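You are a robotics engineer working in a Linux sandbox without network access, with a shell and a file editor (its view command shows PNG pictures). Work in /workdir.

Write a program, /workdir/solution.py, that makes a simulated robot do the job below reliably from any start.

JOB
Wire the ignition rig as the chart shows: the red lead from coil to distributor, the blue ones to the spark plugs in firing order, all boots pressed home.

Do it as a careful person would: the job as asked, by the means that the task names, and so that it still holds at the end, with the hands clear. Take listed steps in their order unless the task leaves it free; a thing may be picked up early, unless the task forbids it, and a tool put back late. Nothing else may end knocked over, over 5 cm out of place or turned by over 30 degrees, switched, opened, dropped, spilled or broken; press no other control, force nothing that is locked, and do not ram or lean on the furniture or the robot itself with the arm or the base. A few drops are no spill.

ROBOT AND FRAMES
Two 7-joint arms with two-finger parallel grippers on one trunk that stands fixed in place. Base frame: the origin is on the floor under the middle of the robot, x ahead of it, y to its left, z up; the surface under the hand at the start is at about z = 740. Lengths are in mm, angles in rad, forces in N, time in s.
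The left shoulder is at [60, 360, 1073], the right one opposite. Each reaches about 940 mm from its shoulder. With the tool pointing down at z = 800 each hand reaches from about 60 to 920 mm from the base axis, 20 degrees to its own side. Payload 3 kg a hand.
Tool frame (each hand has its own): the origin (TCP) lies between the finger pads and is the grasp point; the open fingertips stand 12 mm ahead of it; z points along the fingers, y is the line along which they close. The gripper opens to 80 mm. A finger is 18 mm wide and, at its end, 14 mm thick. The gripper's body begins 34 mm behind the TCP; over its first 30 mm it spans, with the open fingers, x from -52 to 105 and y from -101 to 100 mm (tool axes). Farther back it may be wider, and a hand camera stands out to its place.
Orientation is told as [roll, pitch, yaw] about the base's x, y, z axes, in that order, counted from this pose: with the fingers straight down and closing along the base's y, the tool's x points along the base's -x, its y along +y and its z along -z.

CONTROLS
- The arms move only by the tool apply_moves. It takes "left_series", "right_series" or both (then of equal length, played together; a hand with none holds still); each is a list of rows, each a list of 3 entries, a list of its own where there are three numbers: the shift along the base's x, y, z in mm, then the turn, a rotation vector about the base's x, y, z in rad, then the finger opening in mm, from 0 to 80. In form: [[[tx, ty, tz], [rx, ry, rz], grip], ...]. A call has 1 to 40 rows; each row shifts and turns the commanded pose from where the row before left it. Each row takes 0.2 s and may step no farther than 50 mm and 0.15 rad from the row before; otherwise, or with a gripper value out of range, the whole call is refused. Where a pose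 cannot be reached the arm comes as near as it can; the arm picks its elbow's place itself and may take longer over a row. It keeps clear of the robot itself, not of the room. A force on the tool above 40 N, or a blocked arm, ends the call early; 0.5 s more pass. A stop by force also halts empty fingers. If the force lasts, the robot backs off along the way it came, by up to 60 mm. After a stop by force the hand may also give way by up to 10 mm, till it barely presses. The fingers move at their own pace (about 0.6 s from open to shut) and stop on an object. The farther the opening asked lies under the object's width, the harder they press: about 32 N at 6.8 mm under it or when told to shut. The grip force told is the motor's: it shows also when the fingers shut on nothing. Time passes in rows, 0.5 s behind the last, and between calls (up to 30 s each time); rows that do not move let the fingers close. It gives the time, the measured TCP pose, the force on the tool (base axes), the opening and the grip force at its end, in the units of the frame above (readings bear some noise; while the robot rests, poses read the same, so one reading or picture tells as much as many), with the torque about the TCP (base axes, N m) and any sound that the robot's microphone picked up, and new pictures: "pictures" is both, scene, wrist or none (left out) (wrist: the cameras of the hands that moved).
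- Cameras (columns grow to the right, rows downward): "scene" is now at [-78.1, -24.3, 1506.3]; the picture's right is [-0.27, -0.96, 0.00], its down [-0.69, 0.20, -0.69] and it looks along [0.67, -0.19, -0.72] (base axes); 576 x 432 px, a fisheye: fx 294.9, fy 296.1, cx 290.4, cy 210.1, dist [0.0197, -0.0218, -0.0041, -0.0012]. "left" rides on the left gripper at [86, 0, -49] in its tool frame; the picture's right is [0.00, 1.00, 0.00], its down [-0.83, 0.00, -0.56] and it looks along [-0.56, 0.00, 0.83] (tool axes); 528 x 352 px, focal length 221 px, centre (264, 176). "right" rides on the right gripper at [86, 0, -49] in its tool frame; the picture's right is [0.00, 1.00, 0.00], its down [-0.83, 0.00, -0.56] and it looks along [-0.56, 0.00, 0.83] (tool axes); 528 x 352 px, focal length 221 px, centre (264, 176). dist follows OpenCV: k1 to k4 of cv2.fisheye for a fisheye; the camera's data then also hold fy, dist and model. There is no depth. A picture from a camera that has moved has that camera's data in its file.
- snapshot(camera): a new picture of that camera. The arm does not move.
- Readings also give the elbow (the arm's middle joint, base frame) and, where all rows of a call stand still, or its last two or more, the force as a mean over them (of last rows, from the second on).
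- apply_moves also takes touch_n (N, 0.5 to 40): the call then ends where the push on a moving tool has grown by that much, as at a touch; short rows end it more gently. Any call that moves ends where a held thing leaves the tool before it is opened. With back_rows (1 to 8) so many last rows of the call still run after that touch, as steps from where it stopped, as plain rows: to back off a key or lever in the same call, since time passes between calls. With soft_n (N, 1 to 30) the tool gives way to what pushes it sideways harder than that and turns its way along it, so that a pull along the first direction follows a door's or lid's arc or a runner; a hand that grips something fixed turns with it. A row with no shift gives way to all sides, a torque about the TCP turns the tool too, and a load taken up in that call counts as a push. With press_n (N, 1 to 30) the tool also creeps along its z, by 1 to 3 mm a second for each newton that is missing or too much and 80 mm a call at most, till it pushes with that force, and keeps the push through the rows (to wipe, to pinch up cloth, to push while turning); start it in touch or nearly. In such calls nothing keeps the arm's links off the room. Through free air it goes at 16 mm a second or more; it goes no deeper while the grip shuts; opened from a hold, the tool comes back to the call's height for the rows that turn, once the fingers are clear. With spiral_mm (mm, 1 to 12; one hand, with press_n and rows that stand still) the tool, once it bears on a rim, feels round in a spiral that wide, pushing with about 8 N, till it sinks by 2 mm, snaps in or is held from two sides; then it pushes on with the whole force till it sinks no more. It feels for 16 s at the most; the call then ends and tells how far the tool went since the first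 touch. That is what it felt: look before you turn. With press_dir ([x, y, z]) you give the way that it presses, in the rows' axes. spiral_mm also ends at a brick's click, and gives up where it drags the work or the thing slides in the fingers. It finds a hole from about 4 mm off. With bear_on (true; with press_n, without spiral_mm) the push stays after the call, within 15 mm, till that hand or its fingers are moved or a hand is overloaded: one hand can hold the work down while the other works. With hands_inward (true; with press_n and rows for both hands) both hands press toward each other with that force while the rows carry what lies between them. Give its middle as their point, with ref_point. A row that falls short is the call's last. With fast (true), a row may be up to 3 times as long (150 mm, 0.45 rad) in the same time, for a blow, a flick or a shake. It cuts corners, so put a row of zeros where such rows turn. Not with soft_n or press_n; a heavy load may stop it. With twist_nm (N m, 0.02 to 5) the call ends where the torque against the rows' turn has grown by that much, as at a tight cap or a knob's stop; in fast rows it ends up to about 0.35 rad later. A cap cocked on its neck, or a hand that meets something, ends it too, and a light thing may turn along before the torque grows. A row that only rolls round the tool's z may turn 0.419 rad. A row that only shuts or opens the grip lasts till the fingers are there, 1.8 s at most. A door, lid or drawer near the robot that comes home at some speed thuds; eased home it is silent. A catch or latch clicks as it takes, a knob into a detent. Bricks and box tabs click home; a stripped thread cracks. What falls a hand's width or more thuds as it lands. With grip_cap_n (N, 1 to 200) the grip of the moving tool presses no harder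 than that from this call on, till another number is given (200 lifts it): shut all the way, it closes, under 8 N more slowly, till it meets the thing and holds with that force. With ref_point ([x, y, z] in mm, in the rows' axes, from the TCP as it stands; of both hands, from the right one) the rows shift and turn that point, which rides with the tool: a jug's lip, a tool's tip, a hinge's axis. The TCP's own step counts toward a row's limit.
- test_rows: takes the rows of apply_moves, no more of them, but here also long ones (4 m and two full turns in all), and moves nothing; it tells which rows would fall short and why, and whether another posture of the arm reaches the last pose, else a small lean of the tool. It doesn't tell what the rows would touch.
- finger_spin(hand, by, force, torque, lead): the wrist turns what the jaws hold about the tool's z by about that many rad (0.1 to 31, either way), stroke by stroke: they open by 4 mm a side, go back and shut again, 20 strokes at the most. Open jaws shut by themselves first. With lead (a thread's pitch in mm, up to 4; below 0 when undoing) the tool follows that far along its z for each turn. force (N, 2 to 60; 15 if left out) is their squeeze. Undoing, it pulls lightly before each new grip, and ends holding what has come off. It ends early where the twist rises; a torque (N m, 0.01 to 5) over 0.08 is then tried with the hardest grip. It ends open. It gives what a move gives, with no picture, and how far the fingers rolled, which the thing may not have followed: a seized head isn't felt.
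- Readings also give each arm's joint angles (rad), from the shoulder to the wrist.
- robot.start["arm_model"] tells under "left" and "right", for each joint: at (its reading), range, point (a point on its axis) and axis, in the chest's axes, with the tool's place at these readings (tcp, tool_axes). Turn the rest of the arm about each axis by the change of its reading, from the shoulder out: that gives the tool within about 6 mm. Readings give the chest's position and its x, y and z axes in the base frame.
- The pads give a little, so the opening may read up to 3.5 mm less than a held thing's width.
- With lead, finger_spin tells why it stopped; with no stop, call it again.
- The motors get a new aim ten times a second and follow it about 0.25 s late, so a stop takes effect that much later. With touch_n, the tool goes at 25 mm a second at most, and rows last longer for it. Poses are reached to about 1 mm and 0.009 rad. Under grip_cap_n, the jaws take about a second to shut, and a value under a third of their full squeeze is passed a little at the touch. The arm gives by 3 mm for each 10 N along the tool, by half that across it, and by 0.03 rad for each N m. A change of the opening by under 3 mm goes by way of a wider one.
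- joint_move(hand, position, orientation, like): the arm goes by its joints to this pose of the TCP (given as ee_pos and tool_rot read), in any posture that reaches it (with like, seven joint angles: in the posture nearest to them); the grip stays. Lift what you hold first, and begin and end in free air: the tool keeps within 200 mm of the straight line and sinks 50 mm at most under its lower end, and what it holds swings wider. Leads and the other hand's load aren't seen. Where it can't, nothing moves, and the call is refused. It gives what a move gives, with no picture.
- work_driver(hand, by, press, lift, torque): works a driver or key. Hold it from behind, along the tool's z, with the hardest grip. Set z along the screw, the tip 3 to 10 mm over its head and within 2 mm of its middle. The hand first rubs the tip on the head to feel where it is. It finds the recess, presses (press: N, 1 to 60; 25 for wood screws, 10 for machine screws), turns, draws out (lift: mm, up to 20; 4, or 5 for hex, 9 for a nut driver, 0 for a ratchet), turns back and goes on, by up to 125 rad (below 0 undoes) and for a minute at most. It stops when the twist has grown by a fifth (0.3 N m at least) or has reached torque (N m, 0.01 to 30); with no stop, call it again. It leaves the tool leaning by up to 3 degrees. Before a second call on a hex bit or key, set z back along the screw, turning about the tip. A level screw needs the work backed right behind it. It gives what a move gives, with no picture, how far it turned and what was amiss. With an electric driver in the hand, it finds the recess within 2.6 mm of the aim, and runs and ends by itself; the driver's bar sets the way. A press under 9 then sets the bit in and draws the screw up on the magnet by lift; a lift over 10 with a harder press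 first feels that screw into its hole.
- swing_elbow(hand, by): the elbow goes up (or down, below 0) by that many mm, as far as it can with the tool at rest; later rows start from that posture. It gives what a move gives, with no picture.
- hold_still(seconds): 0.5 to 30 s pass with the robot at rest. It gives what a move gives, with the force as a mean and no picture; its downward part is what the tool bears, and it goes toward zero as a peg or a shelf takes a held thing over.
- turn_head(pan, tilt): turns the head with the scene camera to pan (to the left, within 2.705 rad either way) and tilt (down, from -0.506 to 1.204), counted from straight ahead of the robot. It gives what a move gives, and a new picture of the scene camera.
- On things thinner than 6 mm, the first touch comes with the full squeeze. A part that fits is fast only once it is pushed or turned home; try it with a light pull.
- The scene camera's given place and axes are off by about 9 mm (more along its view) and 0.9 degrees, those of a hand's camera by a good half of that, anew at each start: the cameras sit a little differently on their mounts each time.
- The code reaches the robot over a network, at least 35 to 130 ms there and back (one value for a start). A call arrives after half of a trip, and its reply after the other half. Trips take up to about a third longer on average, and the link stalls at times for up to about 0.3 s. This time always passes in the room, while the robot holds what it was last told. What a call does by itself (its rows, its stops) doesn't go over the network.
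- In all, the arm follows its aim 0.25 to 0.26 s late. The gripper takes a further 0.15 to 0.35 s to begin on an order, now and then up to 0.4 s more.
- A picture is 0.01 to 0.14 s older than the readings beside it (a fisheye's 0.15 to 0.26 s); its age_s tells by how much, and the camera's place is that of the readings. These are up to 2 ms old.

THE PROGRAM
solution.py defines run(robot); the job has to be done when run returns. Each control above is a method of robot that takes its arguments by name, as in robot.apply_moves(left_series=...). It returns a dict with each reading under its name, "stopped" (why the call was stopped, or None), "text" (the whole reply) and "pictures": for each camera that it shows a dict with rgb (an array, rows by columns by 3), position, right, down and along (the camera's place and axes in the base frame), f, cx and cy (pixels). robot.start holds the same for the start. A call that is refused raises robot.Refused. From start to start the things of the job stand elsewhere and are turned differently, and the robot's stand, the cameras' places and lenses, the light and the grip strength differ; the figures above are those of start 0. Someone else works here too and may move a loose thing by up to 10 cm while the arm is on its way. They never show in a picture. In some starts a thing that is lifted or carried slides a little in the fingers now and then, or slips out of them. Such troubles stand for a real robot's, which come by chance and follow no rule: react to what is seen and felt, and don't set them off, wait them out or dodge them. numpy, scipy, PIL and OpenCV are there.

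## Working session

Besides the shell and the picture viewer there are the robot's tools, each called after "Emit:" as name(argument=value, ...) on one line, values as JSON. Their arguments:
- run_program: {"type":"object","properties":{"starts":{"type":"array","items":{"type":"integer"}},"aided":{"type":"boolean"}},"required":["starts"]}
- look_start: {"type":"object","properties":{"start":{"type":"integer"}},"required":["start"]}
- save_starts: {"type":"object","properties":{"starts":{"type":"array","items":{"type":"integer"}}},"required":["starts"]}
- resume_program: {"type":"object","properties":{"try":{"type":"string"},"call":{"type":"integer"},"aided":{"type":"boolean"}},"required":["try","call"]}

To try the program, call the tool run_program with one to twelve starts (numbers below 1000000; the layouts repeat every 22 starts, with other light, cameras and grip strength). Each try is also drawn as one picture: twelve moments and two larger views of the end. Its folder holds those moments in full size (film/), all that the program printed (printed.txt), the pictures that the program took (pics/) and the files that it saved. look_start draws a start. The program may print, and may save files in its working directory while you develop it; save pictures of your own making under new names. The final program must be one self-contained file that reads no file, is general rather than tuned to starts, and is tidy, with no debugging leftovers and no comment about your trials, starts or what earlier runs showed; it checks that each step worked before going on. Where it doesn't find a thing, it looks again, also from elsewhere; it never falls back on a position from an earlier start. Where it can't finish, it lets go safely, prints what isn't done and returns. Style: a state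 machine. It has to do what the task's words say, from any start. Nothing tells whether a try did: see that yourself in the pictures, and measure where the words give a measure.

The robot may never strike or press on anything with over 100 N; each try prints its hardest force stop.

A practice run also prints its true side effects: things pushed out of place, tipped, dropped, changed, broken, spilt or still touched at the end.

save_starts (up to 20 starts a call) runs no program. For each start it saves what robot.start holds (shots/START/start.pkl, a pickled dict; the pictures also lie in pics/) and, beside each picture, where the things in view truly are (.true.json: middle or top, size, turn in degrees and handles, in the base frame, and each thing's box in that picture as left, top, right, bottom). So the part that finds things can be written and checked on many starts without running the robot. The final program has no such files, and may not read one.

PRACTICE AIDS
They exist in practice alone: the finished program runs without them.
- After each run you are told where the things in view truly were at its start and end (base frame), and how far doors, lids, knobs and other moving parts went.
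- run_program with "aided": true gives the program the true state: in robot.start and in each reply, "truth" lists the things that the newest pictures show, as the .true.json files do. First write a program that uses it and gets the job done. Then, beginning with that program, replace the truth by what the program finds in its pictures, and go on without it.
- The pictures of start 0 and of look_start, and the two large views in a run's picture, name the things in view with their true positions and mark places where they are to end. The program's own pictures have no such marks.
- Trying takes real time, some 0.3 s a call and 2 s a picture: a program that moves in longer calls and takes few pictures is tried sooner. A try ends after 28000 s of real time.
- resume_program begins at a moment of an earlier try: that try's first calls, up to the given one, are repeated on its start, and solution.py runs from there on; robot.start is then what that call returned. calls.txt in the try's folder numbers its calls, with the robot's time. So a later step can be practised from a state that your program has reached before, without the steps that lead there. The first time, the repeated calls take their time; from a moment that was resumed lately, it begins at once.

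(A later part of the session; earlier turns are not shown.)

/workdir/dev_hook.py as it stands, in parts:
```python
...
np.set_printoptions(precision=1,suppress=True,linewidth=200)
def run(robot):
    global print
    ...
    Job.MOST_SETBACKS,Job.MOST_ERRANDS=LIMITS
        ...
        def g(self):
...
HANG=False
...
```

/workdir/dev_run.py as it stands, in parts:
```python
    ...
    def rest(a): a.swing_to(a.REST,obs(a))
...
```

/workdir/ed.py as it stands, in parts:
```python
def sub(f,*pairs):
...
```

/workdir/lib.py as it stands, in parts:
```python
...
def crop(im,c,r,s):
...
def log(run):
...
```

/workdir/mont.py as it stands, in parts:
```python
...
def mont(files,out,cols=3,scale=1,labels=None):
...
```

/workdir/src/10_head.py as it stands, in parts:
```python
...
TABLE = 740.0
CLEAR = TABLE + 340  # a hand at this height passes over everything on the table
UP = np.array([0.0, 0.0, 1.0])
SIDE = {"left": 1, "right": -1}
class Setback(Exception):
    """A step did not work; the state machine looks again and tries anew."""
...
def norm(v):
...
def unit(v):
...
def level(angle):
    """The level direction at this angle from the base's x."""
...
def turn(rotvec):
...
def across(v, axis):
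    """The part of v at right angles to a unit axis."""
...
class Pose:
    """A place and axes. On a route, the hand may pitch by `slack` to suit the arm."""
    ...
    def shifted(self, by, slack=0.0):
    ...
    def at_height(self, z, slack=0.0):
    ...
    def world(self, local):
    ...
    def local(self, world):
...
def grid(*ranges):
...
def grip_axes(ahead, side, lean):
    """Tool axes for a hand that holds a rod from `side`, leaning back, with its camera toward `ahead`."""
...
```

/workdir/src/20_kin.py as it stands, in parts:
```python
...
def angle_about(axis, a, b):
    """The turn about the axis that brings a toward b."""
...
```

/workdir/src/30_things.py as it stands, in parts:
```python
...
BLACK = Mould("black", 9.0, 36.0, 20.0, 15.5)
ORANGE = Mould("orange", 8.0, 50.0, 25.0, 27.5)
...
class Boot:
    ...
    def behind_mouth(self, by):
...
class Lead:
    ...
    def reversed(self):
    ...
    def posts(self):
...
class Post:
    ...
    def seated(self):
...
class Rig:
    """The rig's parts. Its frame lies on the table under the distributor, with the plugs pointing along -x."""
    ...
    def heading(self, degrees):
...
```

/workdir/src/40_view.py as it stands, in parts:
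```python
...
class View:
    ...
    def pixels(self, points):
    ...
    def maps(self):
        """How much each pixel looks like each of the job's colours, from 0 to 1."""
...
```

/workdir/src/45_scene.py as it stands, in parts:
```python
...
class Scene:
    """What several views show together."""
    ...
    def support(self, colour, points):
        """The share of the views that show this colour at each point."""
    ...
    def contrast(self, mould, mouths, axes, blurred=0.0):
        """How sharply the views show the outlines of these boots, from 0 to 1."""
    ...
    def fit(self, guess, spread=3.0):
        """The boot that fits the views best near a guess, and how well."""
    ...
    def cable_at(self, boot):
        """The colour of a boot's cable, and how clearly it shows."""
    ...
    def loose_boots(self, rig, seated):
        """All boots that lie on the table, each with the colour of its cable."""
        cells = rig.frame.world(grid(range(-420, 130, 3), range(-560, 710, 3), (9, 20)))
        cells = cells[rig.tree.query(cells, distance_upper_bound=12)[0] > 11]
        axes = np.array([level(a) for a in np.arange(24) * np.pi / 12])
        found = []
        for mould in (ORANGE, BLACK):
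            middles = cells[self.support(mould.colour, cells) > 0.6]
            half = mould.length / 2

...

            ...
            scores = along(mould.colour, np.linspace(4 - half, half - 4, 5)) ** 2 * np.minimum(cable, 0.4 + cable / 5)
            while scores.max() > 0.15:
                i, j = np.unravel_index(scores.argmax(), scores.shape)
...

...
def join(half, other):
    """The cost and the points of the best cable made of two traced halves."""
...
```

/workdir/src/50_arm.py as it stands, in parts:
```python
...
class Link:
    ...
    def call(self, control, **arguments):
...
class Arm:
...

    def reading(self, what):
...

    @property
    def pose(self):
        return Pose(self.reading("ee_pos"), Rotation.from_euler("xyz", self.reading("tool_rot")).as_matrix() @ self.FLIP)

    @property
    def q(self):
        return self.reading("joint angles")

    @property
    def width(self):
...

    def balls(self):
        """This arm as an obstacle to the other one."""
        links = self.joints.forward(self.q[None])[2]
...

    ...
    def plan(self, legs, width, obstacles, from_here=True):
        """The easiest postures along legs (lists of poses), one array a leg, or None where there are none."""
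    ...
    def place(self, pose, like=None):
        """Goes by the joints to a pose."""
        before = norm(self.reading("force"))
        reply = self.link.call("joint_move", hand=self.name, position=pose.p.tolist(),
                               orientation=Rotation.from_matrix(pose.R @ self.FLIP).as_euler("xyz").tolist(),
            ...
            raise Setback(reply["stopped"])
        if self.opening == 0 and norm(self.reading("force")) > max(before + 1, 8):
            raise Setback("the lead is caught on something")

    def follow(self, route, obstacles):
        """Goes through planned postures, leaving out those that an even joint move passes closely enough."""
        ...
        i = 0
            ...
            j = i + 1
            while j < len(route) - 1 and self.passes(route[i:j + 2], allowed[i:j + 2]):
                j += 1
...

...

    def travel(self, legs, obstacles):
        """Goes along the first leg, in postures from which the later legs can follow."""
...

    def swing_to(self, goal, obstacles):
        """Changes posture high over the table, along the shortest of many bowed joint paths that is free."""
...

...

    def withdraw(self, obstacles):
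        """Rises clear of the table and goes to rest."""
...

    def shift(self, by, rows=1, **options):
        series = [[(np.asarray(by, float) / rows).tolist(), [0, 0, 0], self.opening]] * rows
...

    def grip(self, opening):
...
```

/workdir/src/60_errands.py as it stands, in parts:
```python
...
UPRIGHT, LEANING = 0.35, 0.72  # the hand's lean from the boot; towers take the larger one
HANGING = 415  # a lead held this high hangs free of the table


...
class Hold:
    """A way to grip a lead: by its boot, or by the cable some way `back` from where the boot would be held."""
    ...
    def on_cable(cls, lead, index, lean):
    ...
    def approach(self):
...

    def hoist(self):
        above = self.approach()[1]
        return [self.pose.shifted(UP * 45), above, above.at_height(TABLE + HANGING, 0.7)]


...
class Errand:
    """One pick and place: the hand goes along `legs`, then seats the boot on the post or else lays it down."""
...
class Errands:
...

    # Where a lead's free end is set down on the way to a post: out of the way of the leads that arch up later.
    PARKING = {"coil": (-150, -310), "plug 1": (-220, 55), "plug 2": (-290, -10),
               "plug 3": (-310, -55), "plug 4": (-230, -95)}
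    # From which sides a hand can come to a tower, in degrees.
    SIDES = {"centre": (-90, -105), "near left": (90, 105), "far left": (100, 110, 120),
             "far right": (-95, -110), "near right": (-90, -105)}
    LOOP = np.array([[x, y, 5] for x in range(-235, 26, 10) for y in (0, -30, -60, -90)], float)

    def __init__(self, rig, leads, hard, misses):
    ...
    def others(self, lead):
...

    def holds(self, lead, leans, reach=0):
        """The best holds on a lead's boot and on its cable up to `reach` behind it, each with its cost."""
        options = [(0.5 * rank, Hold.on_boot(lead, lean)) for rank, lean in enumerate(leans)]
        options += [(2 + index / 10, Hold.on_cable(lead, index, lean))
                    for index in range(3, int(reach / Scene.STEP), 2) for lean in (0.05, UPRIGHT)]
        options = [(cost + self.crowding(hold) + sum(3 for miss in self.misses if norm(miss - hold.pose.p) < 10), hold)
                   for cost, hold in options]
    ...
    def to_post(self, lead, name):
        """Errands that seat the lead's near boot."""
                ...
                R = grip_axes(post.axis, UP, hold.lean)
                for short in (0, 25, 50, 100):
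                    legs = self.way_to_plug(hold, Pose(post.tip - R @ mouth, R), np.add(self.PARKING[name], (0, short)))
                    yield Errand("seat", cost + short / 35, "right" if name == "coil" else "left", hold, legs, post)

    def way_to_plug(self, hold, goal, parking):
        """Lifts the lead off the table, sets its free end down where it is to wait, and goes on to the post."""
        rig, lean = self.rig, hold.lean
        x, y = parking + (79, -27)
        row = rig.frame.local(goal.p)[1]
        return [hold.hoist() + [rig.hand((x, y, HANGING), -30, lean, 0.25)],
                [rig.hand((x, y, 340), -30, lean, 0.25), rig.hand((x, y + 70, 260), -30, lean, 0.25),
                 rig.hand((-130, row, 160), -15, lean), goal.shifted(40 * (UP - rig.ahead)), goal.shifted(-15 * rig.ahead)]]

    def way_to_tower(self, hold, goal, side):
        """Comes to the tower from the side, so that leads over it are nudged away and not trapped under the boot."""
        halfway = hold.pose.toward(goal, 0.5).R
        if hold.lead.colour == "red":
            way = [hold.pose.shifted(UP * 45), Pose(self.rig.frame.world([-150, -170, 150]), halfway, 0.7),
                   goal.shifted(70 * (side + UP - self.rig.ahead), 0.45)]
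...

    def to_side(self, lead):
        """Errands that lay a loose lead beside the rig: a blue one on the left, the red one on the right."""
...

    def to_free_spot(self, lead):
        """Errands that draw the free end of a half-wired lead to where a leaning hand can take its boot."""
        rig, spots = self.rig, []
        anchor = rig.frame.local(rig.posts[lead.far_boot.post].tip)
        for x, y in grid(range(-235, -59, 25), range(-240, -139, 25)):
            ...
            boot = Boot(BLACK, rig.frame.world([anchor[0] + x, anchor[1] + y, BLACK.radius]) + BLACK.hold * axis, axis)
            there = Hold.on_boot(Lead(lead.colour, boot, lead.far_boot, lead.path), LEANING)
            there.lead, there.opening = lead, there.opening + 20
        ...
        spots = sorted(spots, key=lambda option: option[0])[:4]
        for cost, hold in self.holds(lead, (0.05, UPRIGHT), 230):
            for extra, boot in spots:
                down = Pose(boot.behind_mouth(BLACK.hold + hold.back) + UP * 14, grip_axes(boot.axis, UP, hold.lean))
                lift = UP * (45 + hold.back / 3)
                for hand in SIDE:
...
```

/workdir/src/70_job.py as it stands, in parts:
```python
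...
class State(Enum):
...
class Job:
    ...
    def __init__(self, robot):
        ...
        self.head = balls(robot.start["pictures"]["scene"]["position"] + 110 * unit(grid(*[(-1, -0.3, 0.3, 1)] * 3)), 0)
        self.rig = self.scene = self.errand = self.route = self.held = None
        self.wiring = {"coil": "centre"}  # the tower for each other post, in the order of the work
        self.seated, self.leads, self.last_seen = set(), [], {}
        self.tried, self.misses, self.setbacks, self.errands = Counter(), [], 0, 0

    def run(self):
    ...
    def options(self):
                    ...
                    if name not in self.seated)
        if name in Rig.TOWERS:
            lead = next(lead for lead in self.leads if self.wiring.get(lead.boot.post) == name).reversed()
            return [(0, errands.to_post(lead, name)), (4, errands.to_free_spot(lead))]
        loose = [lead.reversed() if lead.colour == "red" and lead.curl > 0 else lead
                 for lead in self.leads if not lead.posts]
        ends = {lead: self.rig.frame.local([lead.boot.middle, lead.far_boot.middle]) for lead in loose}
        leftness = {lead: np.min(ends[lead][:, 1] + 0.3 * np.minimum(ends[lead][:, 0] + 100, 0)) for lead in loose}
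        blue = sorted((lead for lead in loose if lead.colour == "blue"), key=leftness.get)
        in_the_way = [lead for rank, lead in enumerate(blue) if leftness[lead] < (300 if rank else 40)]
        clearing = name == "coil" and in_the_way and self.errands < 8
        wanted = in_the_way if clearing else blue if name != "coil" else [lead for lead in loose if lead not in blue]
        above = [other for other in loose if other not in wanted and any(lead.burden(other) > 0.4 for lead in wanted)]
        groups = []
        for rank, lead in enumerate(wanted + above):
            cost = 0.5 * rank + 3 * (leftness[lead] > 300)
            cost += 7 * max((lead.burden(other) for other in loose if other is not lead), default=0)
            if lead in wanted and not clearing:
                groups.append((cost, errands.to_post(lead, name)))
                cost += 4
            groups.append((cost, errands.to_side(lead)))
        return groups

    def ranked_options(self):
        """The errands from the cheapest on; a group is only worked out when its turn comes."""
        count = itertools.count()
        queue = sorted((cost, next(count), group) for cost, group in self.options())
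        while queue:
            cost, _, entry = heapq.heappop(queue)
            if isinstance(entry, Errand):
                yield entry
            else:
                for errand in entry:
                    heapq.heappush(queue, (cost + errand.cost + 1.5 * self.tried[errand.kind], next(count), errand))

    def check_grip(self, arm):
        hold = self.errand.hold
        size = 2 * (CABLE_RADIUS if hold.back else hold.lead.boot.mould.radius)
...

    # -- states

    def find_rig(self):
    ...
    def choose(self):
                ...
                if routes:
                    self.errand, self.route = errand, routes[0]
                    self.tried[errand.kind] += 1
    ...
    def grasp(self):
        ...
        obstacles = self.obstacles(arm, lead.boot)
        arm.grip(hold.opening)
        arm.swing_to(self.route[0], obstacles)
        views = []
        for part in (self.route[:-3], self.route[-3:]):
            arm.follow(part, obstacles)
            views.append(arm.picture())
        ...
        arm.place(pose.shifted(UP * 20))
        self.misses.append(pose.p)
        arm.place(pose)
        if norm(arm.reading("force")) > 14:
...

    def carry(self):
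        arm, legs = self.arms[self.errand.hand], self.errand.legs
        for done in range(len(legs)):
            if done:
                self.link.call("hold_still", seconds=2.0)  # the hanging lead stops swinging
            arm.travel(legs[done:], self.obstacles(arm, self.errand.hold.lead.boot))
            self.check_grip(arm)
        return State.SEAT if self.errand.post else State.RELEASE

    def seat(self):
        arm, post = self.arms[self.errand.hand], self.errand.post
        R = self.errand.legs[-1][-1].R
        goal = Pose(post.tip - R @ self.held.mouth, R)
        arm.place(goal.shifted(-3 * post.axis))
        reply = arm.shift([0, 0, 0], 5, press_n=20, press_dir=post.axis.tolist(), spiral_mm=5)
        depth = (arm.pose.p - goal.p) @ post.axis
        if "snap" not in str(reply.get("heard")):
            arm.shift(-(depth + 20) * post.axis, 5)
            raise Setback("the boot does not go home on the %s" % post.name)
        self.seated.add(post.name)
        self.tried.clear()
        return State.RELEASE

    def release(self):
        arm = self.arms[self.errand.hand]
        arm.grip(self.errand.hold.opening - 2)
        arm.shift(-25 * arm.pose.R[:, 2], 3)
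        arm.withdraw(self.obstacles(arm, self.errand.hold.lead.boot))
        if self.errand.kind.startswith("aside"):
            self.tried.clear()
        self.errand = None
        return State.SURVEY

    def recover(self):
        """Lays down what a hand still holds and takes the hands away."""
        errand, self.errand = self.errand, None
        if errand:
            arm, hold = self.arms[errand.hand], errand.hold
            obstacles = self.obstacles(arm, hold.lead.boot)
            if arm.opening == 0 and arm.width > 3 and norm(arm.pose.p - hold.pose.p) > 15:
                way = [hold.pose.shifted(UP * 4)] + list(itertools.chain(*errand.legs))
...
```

View /workdir/v/a.png

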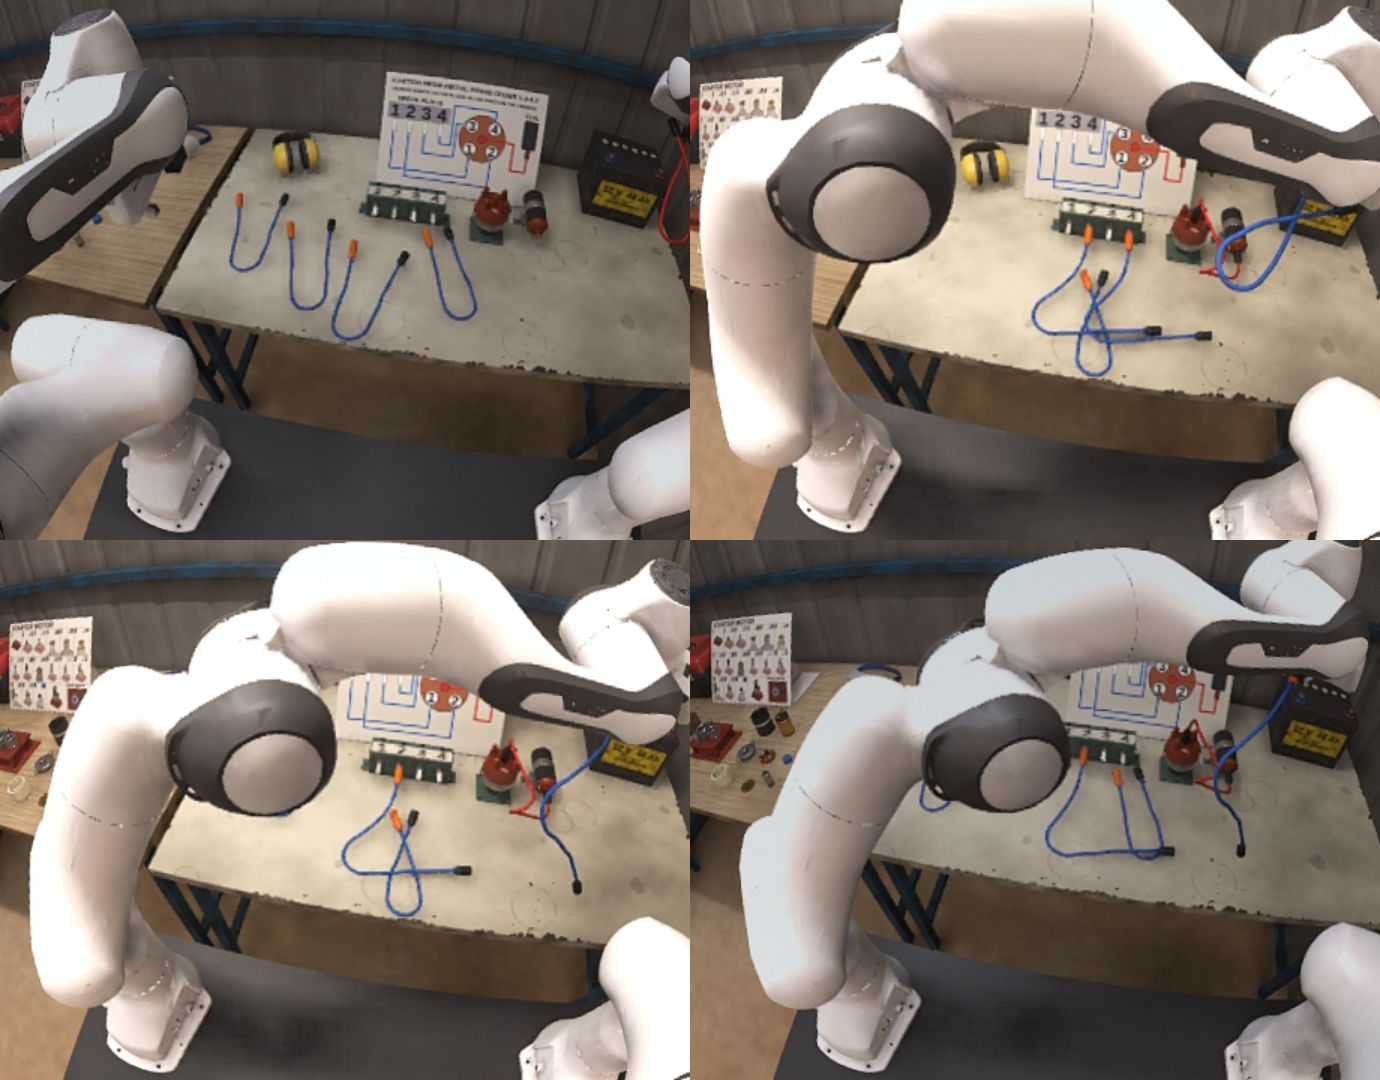

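```bash
cd /workdir && cat > t1.py <<'E'
from lib import *
offs=np.arange(-4,14,.5)
for run,ks in (('020_start4',(11,14,15,16,17,18,19)),('020_start2',(13,17)),('020_start9',(10,)),('020_start12',(18,)),('020_start5',(18,))):
  d=log(run);rig=d['rig']
  for k in ks:
    V=d['tag']('survey%d'%k);S=Scene(V);o=[]
    for n in sorted(d['S'][k][2]):
        b=rig.posts[n].seated()
        c=S.contrast(b.mould,b.behind_mouth(offs),np.tile(b.axis,(len(offs),1)))
        T=[t for v in V for t in v.T if 'boot' in t['name']];t=min(T,key=lambda t:norm(np.array(t['centre'])-b.middle))
        w=np.maximum(c-.9*c.max(),0)
        o.append('%s %.1f/%.1f(%.2f)'%(n[0]+n.split()[-1][0],w@offs/w.sum(),(b.middle-t['centre'])@b.axis,c.max()))
    print(run[4:],k,' '.join(o))
print(t)
E
python3 t1.py
```

```text
start4 11 cc 12.9/-0.9(0.02) cc -0.2/-0.7(0.47) p2 -1.8/-0.4(0.78)
start4 14 cc 12.9/-0.9(0.02) cc 0.1/-0.7(0.46) p2 -1.7/-0.4(0.75) p3 -1.5/-0.5(0.73) p4 -1.4/-0.5(0.76)
start4 15 cc 12.7/-0.9(0.02) cc -0.6/-0.7(0.47) p1 -2.2/-0.4(0.82) p2 -2.0/-0.4(0.81) p3 -1.7/-0.5(0.78) p4 -1.7/-0.5(0.78)
start4 16 cc 9.5/-0.9(0.03) cc -0.2/-0.7(0.43) nl 4.7/1.1(0.04) p1 -0.6/0.6(0.82) p2 -1.4/-0.4(0.81) p3 -1.1/-0.5(0.79) p4 -1.0/-0.5(0.73)
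start4 17 cc -0.8/-0.9(0.07) cc -0.5/-0.7(0.45) fl 4.2/-0.9(0.31) nl 3.1/1.1(0.05) p1 -0.4/0.6(0.80) p2 -1.6/-0.4(0.78) p3 -1.2/-0.5(0.79) p4 -1.2/-0.5(0.71)
start4 18 cc 0.4/-0.9(0.06) cc 0.1/-0.7(0.44) fl 3.2/-0.9(0.32) nl 8.0/1.1(0.04) p1 -0.8/-0.4(0.79) p2 -1.5/-0.4(0.77) p3 -1.2/-0.5(0.78) p4 -1.3/-0.5(0.71)
start4 19 cc 2.9/-0.9(0.09) cc -0.6/-0.7(0.44) fl 3.5/-0.9(0.28) fr 7.8/-0.9(0.32) nl 7.4/1.1(0.05) p1 -0.9/-0.4(0.84) p2 -1.9/-0.4(0.81) p3 -1.4/-0.5(0.82) p4 -1.4/-0.5(0.65)
start2 13 cc 7.1/0.2(0.07) cc 0.7/-0.4(0.43) p2 -1.5/-0.9(0.76) p3 -1.6/-0.9(0.75) p4 -1.6/-0.8(0.78)
start2 17 cc 4.5/0.2(0.06) cc 0.1/-0.4(0.43) p2 -1.6/-0.9(0.77) p3 -1.4/-0.9(0.76) p4 -1.6/-0.8(0.78)
start9 10 cc 5.0/-0.8(0.02) cc 1.1/-0.5(0.38) p2 -1.6/-0.9(0.71) p4 -1.6/-0.8(0.73)
start12 18 cc 13.4/-0.9(0.01) cc 0.3/-0.5(0.32) p2 -1.2/-0.8(0.79) p3 -1.1/-0.8(0.78) p4 -1.1/-0.8(0.80)
start5 18 cc 3.9/-0.6(0.02) cc 0.4/-0.3(0.44) p2 -1.7/-1.3(0.77) p4 -1.6/-1.0(0.76)
{'name': 'orange plug boot', 'centre': [660.0, -23.0, 785.0], 'size': [17.0, 16.0, 50.0], 'yaw': -90.0, 'tilt': 90, 'foot_top_z': [777.0, 793.0]}
```

```bash
cd /workdir
cat > t1.py <<'E'
from lib import *
d=log('020_start0');C=d['C']
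V=d['tag']('survey12')[:9];S=Scene(V)
for m,p,a,t in ((ORANGE,(-142,219,9),26,0),(BLACK,(-70,121,56),-45,.19)):
    ax=unit(level(np.radians(a))+UP*t);g=Boot(m,C+p+ax*m.length/2,ax)
    print(S.support(m.colour,g.behind_mouth(np.arange(0,m.length,5))))
    b,q=S.fit(g);print(b.middle-C,b.axis,q,S.cable_at(b))
ims=[]
for v in V[:3]+V[6:8]:
    c=v.pixels(C+[-110,170,30]);ims.append(np.vstack([crop(v.rgb,c,50,3)]+[crop(np.uint8(255*np.dstack([v.maps['orange'],v.maps['black'],v.maps['blue']])),c,50,3)]))
mont(ims,'v/a.png',5)
E
python3 t1.py
```

```text
[0.41 0.67 0.59 0.42 0.56 0.44 0.35 0.57 0.57 0.55]
[-143.09  217.59    9.03] [ 0.89  0.45 -0.  ] 0.43586705717143537 ('blue', np.float32(0.90983933))
[0.48 0.89 0.85 0.88 0.94 0.94 0.97 0.44]
[-68.55 120.06  55.57] [ 0.78 -0.62 -0.  ] 0.5067289164028869 ('blue', np.float32(0.6952005))
```

View /workdir/v/a.png

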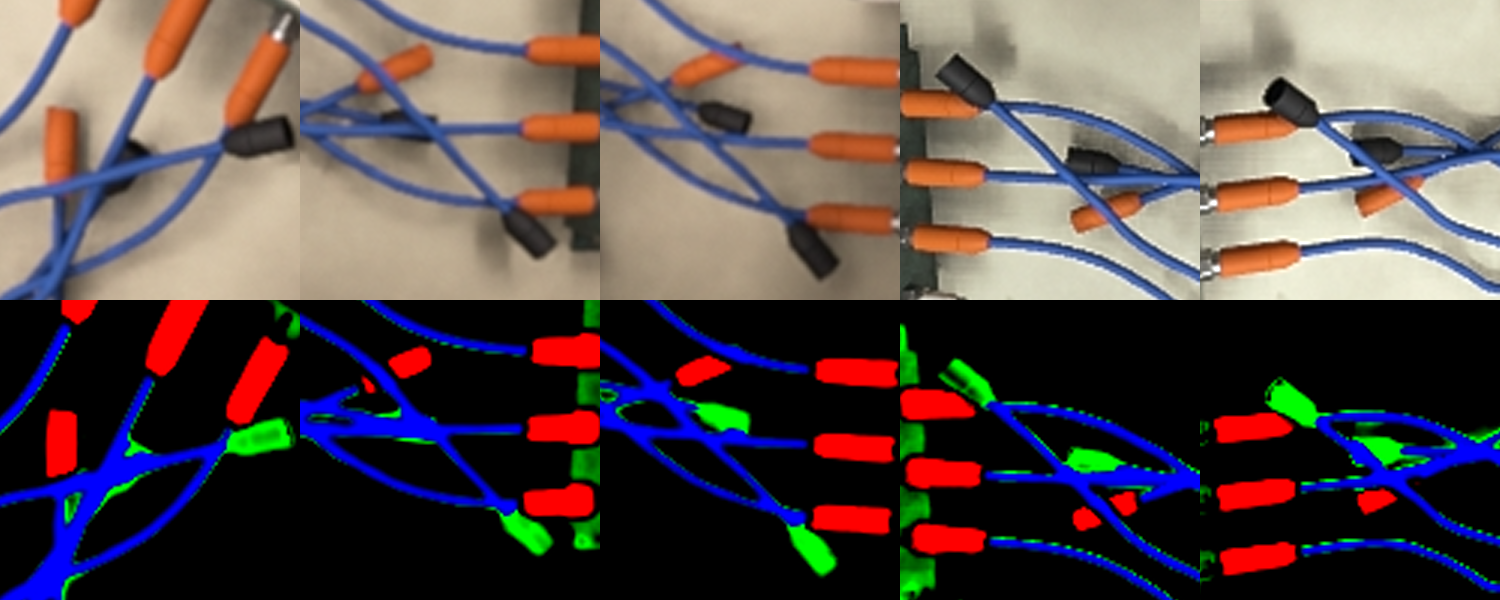

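```bash
cd /workdir && cat ed.py && cp -r src src_020 && cat > e1.py <<'E'
from ed import sub
sub('45',('''        cells = rig.frame.world(grid(range(-420, 130, 3), range(-560, 710, 3), (9, 20)))
''','''        cells = rig.frame.world(np.vstack([grid(range(-420, 130, 3), range(-560, 710, 3), (9, 20)),
                                           grid(range(-200, -35, 3), range(-160, 320, 3), (38, 55))]))
'''),
('"""All boots that lie on the table, each','"""All boots that lie on the table or on other leads, each'),
("cells[self.support(mould.colour, cells) > 0.6]","cells[self.support(mould.colour, cells) > least]"),
("for mould in (ORANGE, BLACK):\n            middles","for mould, least in ((ORANGE, 0.4), (BLACK, 0.6)):\n            middles"),
("while scores.max() > 0.15:","while scores.max() > least / 4:"))
sub('30',('''    def balls(self):
        """The lead as an obstacle.''','''    @property
    def crossed(self):
        """Whether the legs of the lead's loop touch, so that one may stay hooked on the other when lifted."""
        parts = self.balls()[:, :2]
        return cdist(parts[:len(parts) // 3], parts[-len(parts) // 3:]).min() < 18

    def balls(self):
        """The lead as an obstacle.'''))
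sub('50',
('''        before = norm(self.reading("force"))
''','''        before = self.tug
'''),
('''        if self.opening == 0 and norm(self.reading("force")) > max(before + 1, 8):
''','''        if self.opening == 0 and self.tug > max(before + 1, 8):
'''),
('''    def balls(self):
        """This arm''','''    @property
    def tug(self):
        """The force on the hand, but for an upward push."""
        return norm(np.minimum(self.reading("force"), [np.inf, np.inf, 0]))

    def balls(self):
        """This arm'''),
('''    def follow(self, route, obstacles):''','''    def follow(self, route, obstacles, stride=20):'''),
('''while j < len(route) - 1 and''','''while j < min(len(route) - 1, i + stride) and'''),
('    def travel(self','    def swing_to',''),
('    def withdraw(self','    def shift(self','''    def withdraw(self, away, obstacles):
        """Backs away, rises clear of the table and goes to rest."""
        pose = self.pose
        if pose.p[2] < CLEAR - 60:
            ways = ([pose.shifted(by, 0.25), pose.shifted(by).at_height(CLEAR + 20, 0.7)] for by in (away, 60 * UP))
            routes = next(filter(None, (self.plan([way], self.width, obstacles) for way in ways)), None)
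            if routes:
                self.follow(routes[0], obstacles)
            else:
                self.shift(UP * (CLEAR - pose.p[2]), 20)
        self.swing_to(self.rest, obstacles)

'''))
sub('60',
('HANGING = 415  # a lead held this high hangs free of the table\n',
 '''HANG = np.array([-88.0, 75.0, -335.0])  # from a boot held level to the lead's free end, where it curls to the left
BEND = 225.0  # from the boots to the bend of a lead's loop
'''),
('''    def hoist(self):
        above = self.approach()[1]
        return [self.pose.shifted(UP * 45), above, above.at_height(TABLE + HANGING, 0.7)]
''','''    @property
    def drop(self):
        """How far the lead hangs under the hand."""
        return -HANG[2] - 0.6 * self.back

    def hoist(self):
        above = self.approach()[1]
        return [self.pose.shifted(UP * 45), above, above.at_height(TABLE + self.drop + 80, 0.7)]
'''),
('''    PARKING = {"coil"''','''    # From which sides''','''    PARKING = {"coil": (-185, -165), "plug 1": (-215, -180), "plug 2": (-285, -185),
               "plug 3": (-245, -180), "plug 4": (-285, -185)}
'''),
('''    # Where a lead's free end is set down on the way to a post: out of the way of the leads that arch up later.
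''','''    # Where a lead's free end waits (x, and y from its post): apart from the others and from the later arches.
'''),
('''    LOOP = np.array([[x, y, 5] for x in range(-235, 26, 10) for y in (0, -30, -60, -90)], float)
''','''    LOOP = grid(range(-235, 26, 20), (-42, -14, 14, 42), [0])  # the ground that a lead covers, from between its boots
'''),
('''        options += [(2 + index / 10, Hold.on_cable(lead, index, lean))
                    for index in range(3, int(reach / Scene.STEP), 2) for lean in (0.05, UPRIGHT)]
''','''        options += [(abs(index - best) / 10, Hold.on_cable(lead, index, lean))
                    for index in indices if on_table[index] for lean in (0.05, UPRIGHT)]
'''),
('''    def holds(self, lead, leans, reach=0):
        """The best holds on a lead's boot and on its cable up to `reach` behind it, each with its cost."""
''','''    def holds(self, lead, leans=(), indices=(), best=-20):
        """The best holds, each with its cost: on a lead's boot with these leans, or on these points of its cable."""
        on_table = self.rig.frame.local(lead.path)[:, 0] > Rig.NEAR_EDGE - 25
'''),
('''                for short in (0, 25, 50, 100):
''','''    def way_to_tower''','''                for short in (0, 25, 50, 100):
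                    legs = self.way_to_plug(hold, Pose(post.tip - R @ mouth, R), *np.add(self.PARKING[name], (0, short)))
                    yield Errand("seat", cost + short / 35, "right" if name == "coil" else "left", hold, legs, post)

    def way_to_plug(self, hold, goal, x, y):
        """Lifts the lead off the table, sets its free end down where it is to wait, and goes on to the post."""
        rig, mirror = self.rig, -hold.lead.curl
        row = rig.frame.local(goal.p)[1]

        def hand(x, y, z, degrees, slack=0.25):
            return rig.hand((x, row + mirror * y, z), mirror * degrees, hold.lean, slack)

        x, y, z = np.array([x, y, 0]) - turn(UP * np.radians(-20)) @ (HANG * (1, -1, 1))
        return [hold.hoist() + [hand(x, y, z + 60, -20)],
                [hand(x, y, z, -20), hand(x, y + 55, z - 110, -20), hand(-135, -35, 130, -10, 0),
                 goal.shifted(40 * (UP - rig.ahead)), goal.shifted(-15 * rig.ahead)]]

'''),
('    def to_side(self','    def to_free_spot','''    def intrusion(self, points):
        """How far points reach into the ground in front of the plugs, over which the wired leads come to lie."""
        x, y, _ = np.moveaxis(self.rig.frame.local(points), -1, 0)
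        return (np.interp(x, (-220, -110), (320, 255)) - y).max(-1)

    def slots(self, lead):
        """Free places for a loose lead, each with its cost: for a blue one left of the rig, for the red one right."""
        rig, blue, slots = self.rig, lead.colour == "blue", []
        taken = cKDTree(np.vstack(self.others(lead) + [rig.balls])[:, :2])
        places = rig.frame.world(grid(range(-300, 1, 20), range(355, 660, 15) if blue else range(-340, -239, 20), [0]))
        for degrees in range(0, 181, 30) if blue else (-15, -30):
            R = rig.frame.R @ turn(UP * np.radians(degrees))
            ground = places[:, None] + self.LOOP @ R.T
            x, y, _ = np.moveaxis(rig.frame.local(ground), -1, 0)
            crowded = np.where(self.LOOP[:, 0] > -40, 45, 20) - taken.query(ground[..., :2])[0]
            costs = 0.15 * crowded.max(1, initial=0) + 0.5 * np.maximum(Rig.NEAR_EDGE - x, y - 675).max(1, initial=0)
            if blue:
                costs += 0.2 * np.maximum(self.intrusion(ground) + 15, 0) - y.min(1) / 150
            else:
                costs += np.hypot(x.mean(1) + 200, y.mean(1) + 240) / 150
            slots += [(costs[i], Pose(places[i], R)) for i in np.argsort(costs)[:5]]
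        least = min(cost for cost, _ in slots)
        return [(cost - least, slot) for cost, slot in slots]

    def to_side(self, lead):
        """Errands that lay a loose lead beside the rig. Lifted by its bend, a crossed lead falls open."""
        slots, middle = self.slots(lead), len(lead.path) // 2
        for end in (lead, lead.reversed()):
            by_end = self.holds(end, (UPRIGHT, 0.05, LEANING), range(3, 24, 2))
            by_bend = self.holds(end, (), range(middle - 4, middle + 5, 2), middle)
            for kind, holds, awkward in (("aside", by_end, 1.5 * (end is not lead) + 4 * lead.crossed),
                                         ("aside by the bend", by_bend, 1.0)):
                for (cost, hold), (extra, slot), hand in itertools.product(holds, slots, SIDE):
                    cost += awkward + extra + 3 * ((lead.colour == "blue") != (hand == "left"))
                    yield Errand(kind, cost, hand, hold, self.way_to_slot(hold, slot))

    @staticmethod
    def way_to_slot(hold, slot):
        """Sets down what hangs from the hand where the boots are to lie, and then the part that is held."""
        lead, curl = hold.lead, hold.lead.curl
        if hold.back > BEND - 40:
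            legs = (lead.boot.middle + lead.far_boot.middle) / 2 - hold.pose.p
            down = Pose(slot.world([-BEND, 0, 18]), turn(UP * angle_about(UP, legs, slot.R[:, 0])) @ hold.pose.R)
            over = (-95, 0, hold.drop)
        else:
            down = Pose(slot.world([-hold.back, -38 * curl, 19]), grip_axes(slot.R[:, 0], UP, hold.lean))
            over = (0, 38 * curl, hold.drop) if hold.back else (-15, 40 * curl, 0) - HANG * (1, curl, 1)
        over = Pose(slot.world(over), down.R, 0.25)
        return [hold.hoist() + [over.shifted(UP * 60, 0.25)], [over, down.shifted(UP * 40), down]]

'''),
('''        anchor = rig.frame.local''','''            there = Hold''','''        anchor, mirror = rig.frame.local(rig.posts[lead.far_boot.post].tip), lead.curl
        for x, y in grid(range(-235, -59, 25), range(-240, -139, 25)):
            axis = rig.heading(mirror * (0.3 * x - 20))
            place = rig.frame.world([anchor[0] + x, anchor[1] + mirror * y, BLACK.radius])
            boot = Boot(BLACK, place + BLACK.hold * axis, axis)
'''),
("self.holds(lead, (0.05, UPRIGHT), 230)","self.holds(lead, (0.05, UPRIGHT), range(3, 38, 2))"),
("lift = UP * (45 + hold.back / 3)","lift = UP * (50 + hold.back / 2)"))
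sub('70',
('''        if name in Rig.TOWERS:
''','''    def ranked_options''','''        if name in Rig.TOWERS:
            lead = next(lead for lead in self.leads if self.wiring.get(lead.boot.post) == name).reversed()
            return [(0, errands.to_post(lead, name)), (4, errands.to_free_spot(lead))]
        loose = [lead.reversed() if lead.colour == "red" and lead.curl > 0 else lead
                 for lead in self.leads if not lead.posts]
        intrusion = {lead: errands.intrusion(lead.balls()[:, :3]) for lead in loose if lead.colour == "blue"}
        blue = sorted(intrusion, key=lambda lead: lead.boot.middle[1])
        in_the_way = [lead for lead in blue if intrusion[lead] > 0]
        self.note_progress(len(in_the_way))
        if name == "coil":
            clearing = len(in_the_way) > 1 or any(self.rig.frame.local(lead.boot.middle)[1] < 100 for lead in blue)
            ready = [lead for lead in loose if lead not in blue]
        else:
            clearing, ready = len(in_the_way) > 1, blue
        groups = [(0.5 * rank + 4 * (not clearing), lead, errands.to_side(lead)) for rank, lead in enumerate(in_the_way)]
        for rank, lead in enumerate(ready):
            buries = name != "coil" and any(other is not lead for other in in_the_way)
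            cost = 0.5 * rank + 12 * (clearing or buries) + 6 * (lead.curl > 0 and len(ready) > 1)
            groups += [(cost + 12 * lead.crossed, lead, errands.to_post(lead, name)), (cost + 4, lead, errands.to_side(lead))]
        burden = {lead: max((lead.burden(other) for other in loose if other is not lead), default=0) for lead in loose}
        groups += [(5, other, errands.to_side(other)) for other in loose
                   if any(other is not lead and lead.burden(other) > 0.4 for lead in in_the_way + ready)]
        groups = [(cost + 7 * burden[lead], group) for cost, lead, group in groups]
        for lead in self.leads:
            x, y, _ = self.rig.frame.local(lead.far_boot.middle)
            if len(lead.posts) == 1 and x > -150 and 100 < y < 320:
                groups.append((-6, errands.to_free_spot(lead.reversed())))
        return groups

    def note_progress(self, in_the_way):
        """Kinds of errand that were tried cost more, until the job has got further than ever."""
        if (len(self.seated), -in_the_way) > self.furthest:
            self.furthest = len(self.seated), -in_the_way
            self.tried.clear()

'''),
('''        self.tried, self.misses, self.setbacks, self.errands = Counter(), [], 0, 0
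''','''        self.tried, self.misses, self.furthest = Counter(), [], (-1, 0)
        self.setbacks = self.errands = 0
'''),
("self.errand = self.route = self.held","self.errand = self.routes = self.held"),
("self.errand, self.route = errand, routes[0]","self.errand, self.routes = errand, routes"),
('''        arm.grip(hold.opening)
        arm.swing_to(self.route[0], obstacles)
        views = []
        for part in (self.route[:-3], self.route[-3:]):
''','''        self.misses.append(hold.pose.p)
        arm.grip(hold.opening)
        route, views = self.routes[0], []
        arm.swing_to(route[0], obstacles)
        for part in (route[:-3], route[-3:]):
'''),
("        self.misses.append(pose.p)\n",""),
('    def carry(self','def run(robot','''    def carry(self):
        arm = self.arms[self.errand.hand]
        obstacles = self.obstacles(arm, self.errand.hold.lead.boot)
        arm.follow(self.routes[1], obstacles)
        self.check_grip(arm)
        if len(self.routes) > 2:
            self.link.call("hold_still", seconds=3.0)  # the hanging lead stops swinging
            arm.follow(self.routes[2], obstacles, stride=2)
            self.check_grip(arm)
        return State.SEAT if self.errand.post else State.RELEASE

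    def seat(self):
        """Presses the boot on till it snaps. The cable may have tilted it in the fingers, so several tilts are tried."""
        arm, post = self.arms[self.errand.hand], self.errand.post
        pinch = self.held.behind_mouth(post.mould.hold)
        for tilt in (0.03, 0.17, -0.1):
            tilted = turn([0, tilt, 0])
            R = self.errand.legs[-1][-1].R @ tilted.T
            goal = Pose(post.tip - R @ (pinch + tilted @ (self.held.mouth - pinch)), R)
            arm.place(goal.shifted(-3 * post.axis))
            reply = arm.shift([0, 0, 0], 5, press_n=22, press_dir=post.axis.tolist(), spiral_mm=5)
            if "snap" in str(reply.get("heard")):
                self.seated.add(post.name)
                self.note_progress(0)
                return State.RELEASE
            arm.shift(((goal.p - arm.pose.p) @ post.axis - 10) * post.axis, 5)
            self.check_grip(arm)
        raise Setback("the boot does not go home on the %s" % post.name)

    def release(self):
        self.let_go(self.arms[self.errand.hand])
        self.errand = None
        return State.SURVEY

    def recover(self):
        """Takes what a hand still holds back the way it came, lays it down and clears the hands."""
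        errand, self.errand = self.errand, None
        if errand:
            arm, hold = self.arms[errand.hand], errand.hold
            if arm.opening == 0 and arm.width > 3 and arm.pose.p[2] > hold.pose.p[2] + 15:
                route = np.vstack(self.routes[1:])
                arm.follow(route[norm(route - arm.q).argmin()::-1], self.obstacles(arm, hold.lead.boot))
                arm.place(hold.pose.shifted(UP * 8))
        for arm in self.arms.values():
            self.let_go(arm)
        if self.setbacks >= self.MOST_SETBACKS:
            return State.DONE
        return State.SURVEY if len(self.wiring) > 1 else State.FIND_RIG


'''),
('''    # -- states
''','''    def let_go(self, arm):
        """Opens a hand and draws it out from under the leads that may lie over it."""
        pose = arm.pose
        if arm.opening == 0:
            arm.grip(arm.width + 7)
            arm.shift(-25 * pose.R[:, 2], 3)
        away = 35 * UP - 95 * across(pose.R[:, 2], UP)
        if self.rig and norm(pose.p - self.rig.posts["centre"].tip) < 90:
            away += 0.7 * (10 - self.rig.frame.local(pose.p)[0]) * self.rig.ahead
        arm.withdraw(away, self.obstacles(arm))

    # -- states
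'''))
E
python3 e1.py; grep -n "HANGING" src/*.py; sed -i 's/\bHANG\b/WATCH/g' dev_hook.py
```

```text
def sub(f,*pairs):
    import glob
    f=glob.glob('src/%s*'%f)[0] if f.isdigit() else f
    s=open(f).read()
    for p in pairs:
        assert p[0] in s,(f,p[0])
        if len(p)==2: s=s.replace(*p)
        else:
            i=s.index(p[0]);j=s.index(p[1],i) if p[1] else len(s);s=s[:i]+p[2]+s[j:]
    open(f,'w').write(s)
```

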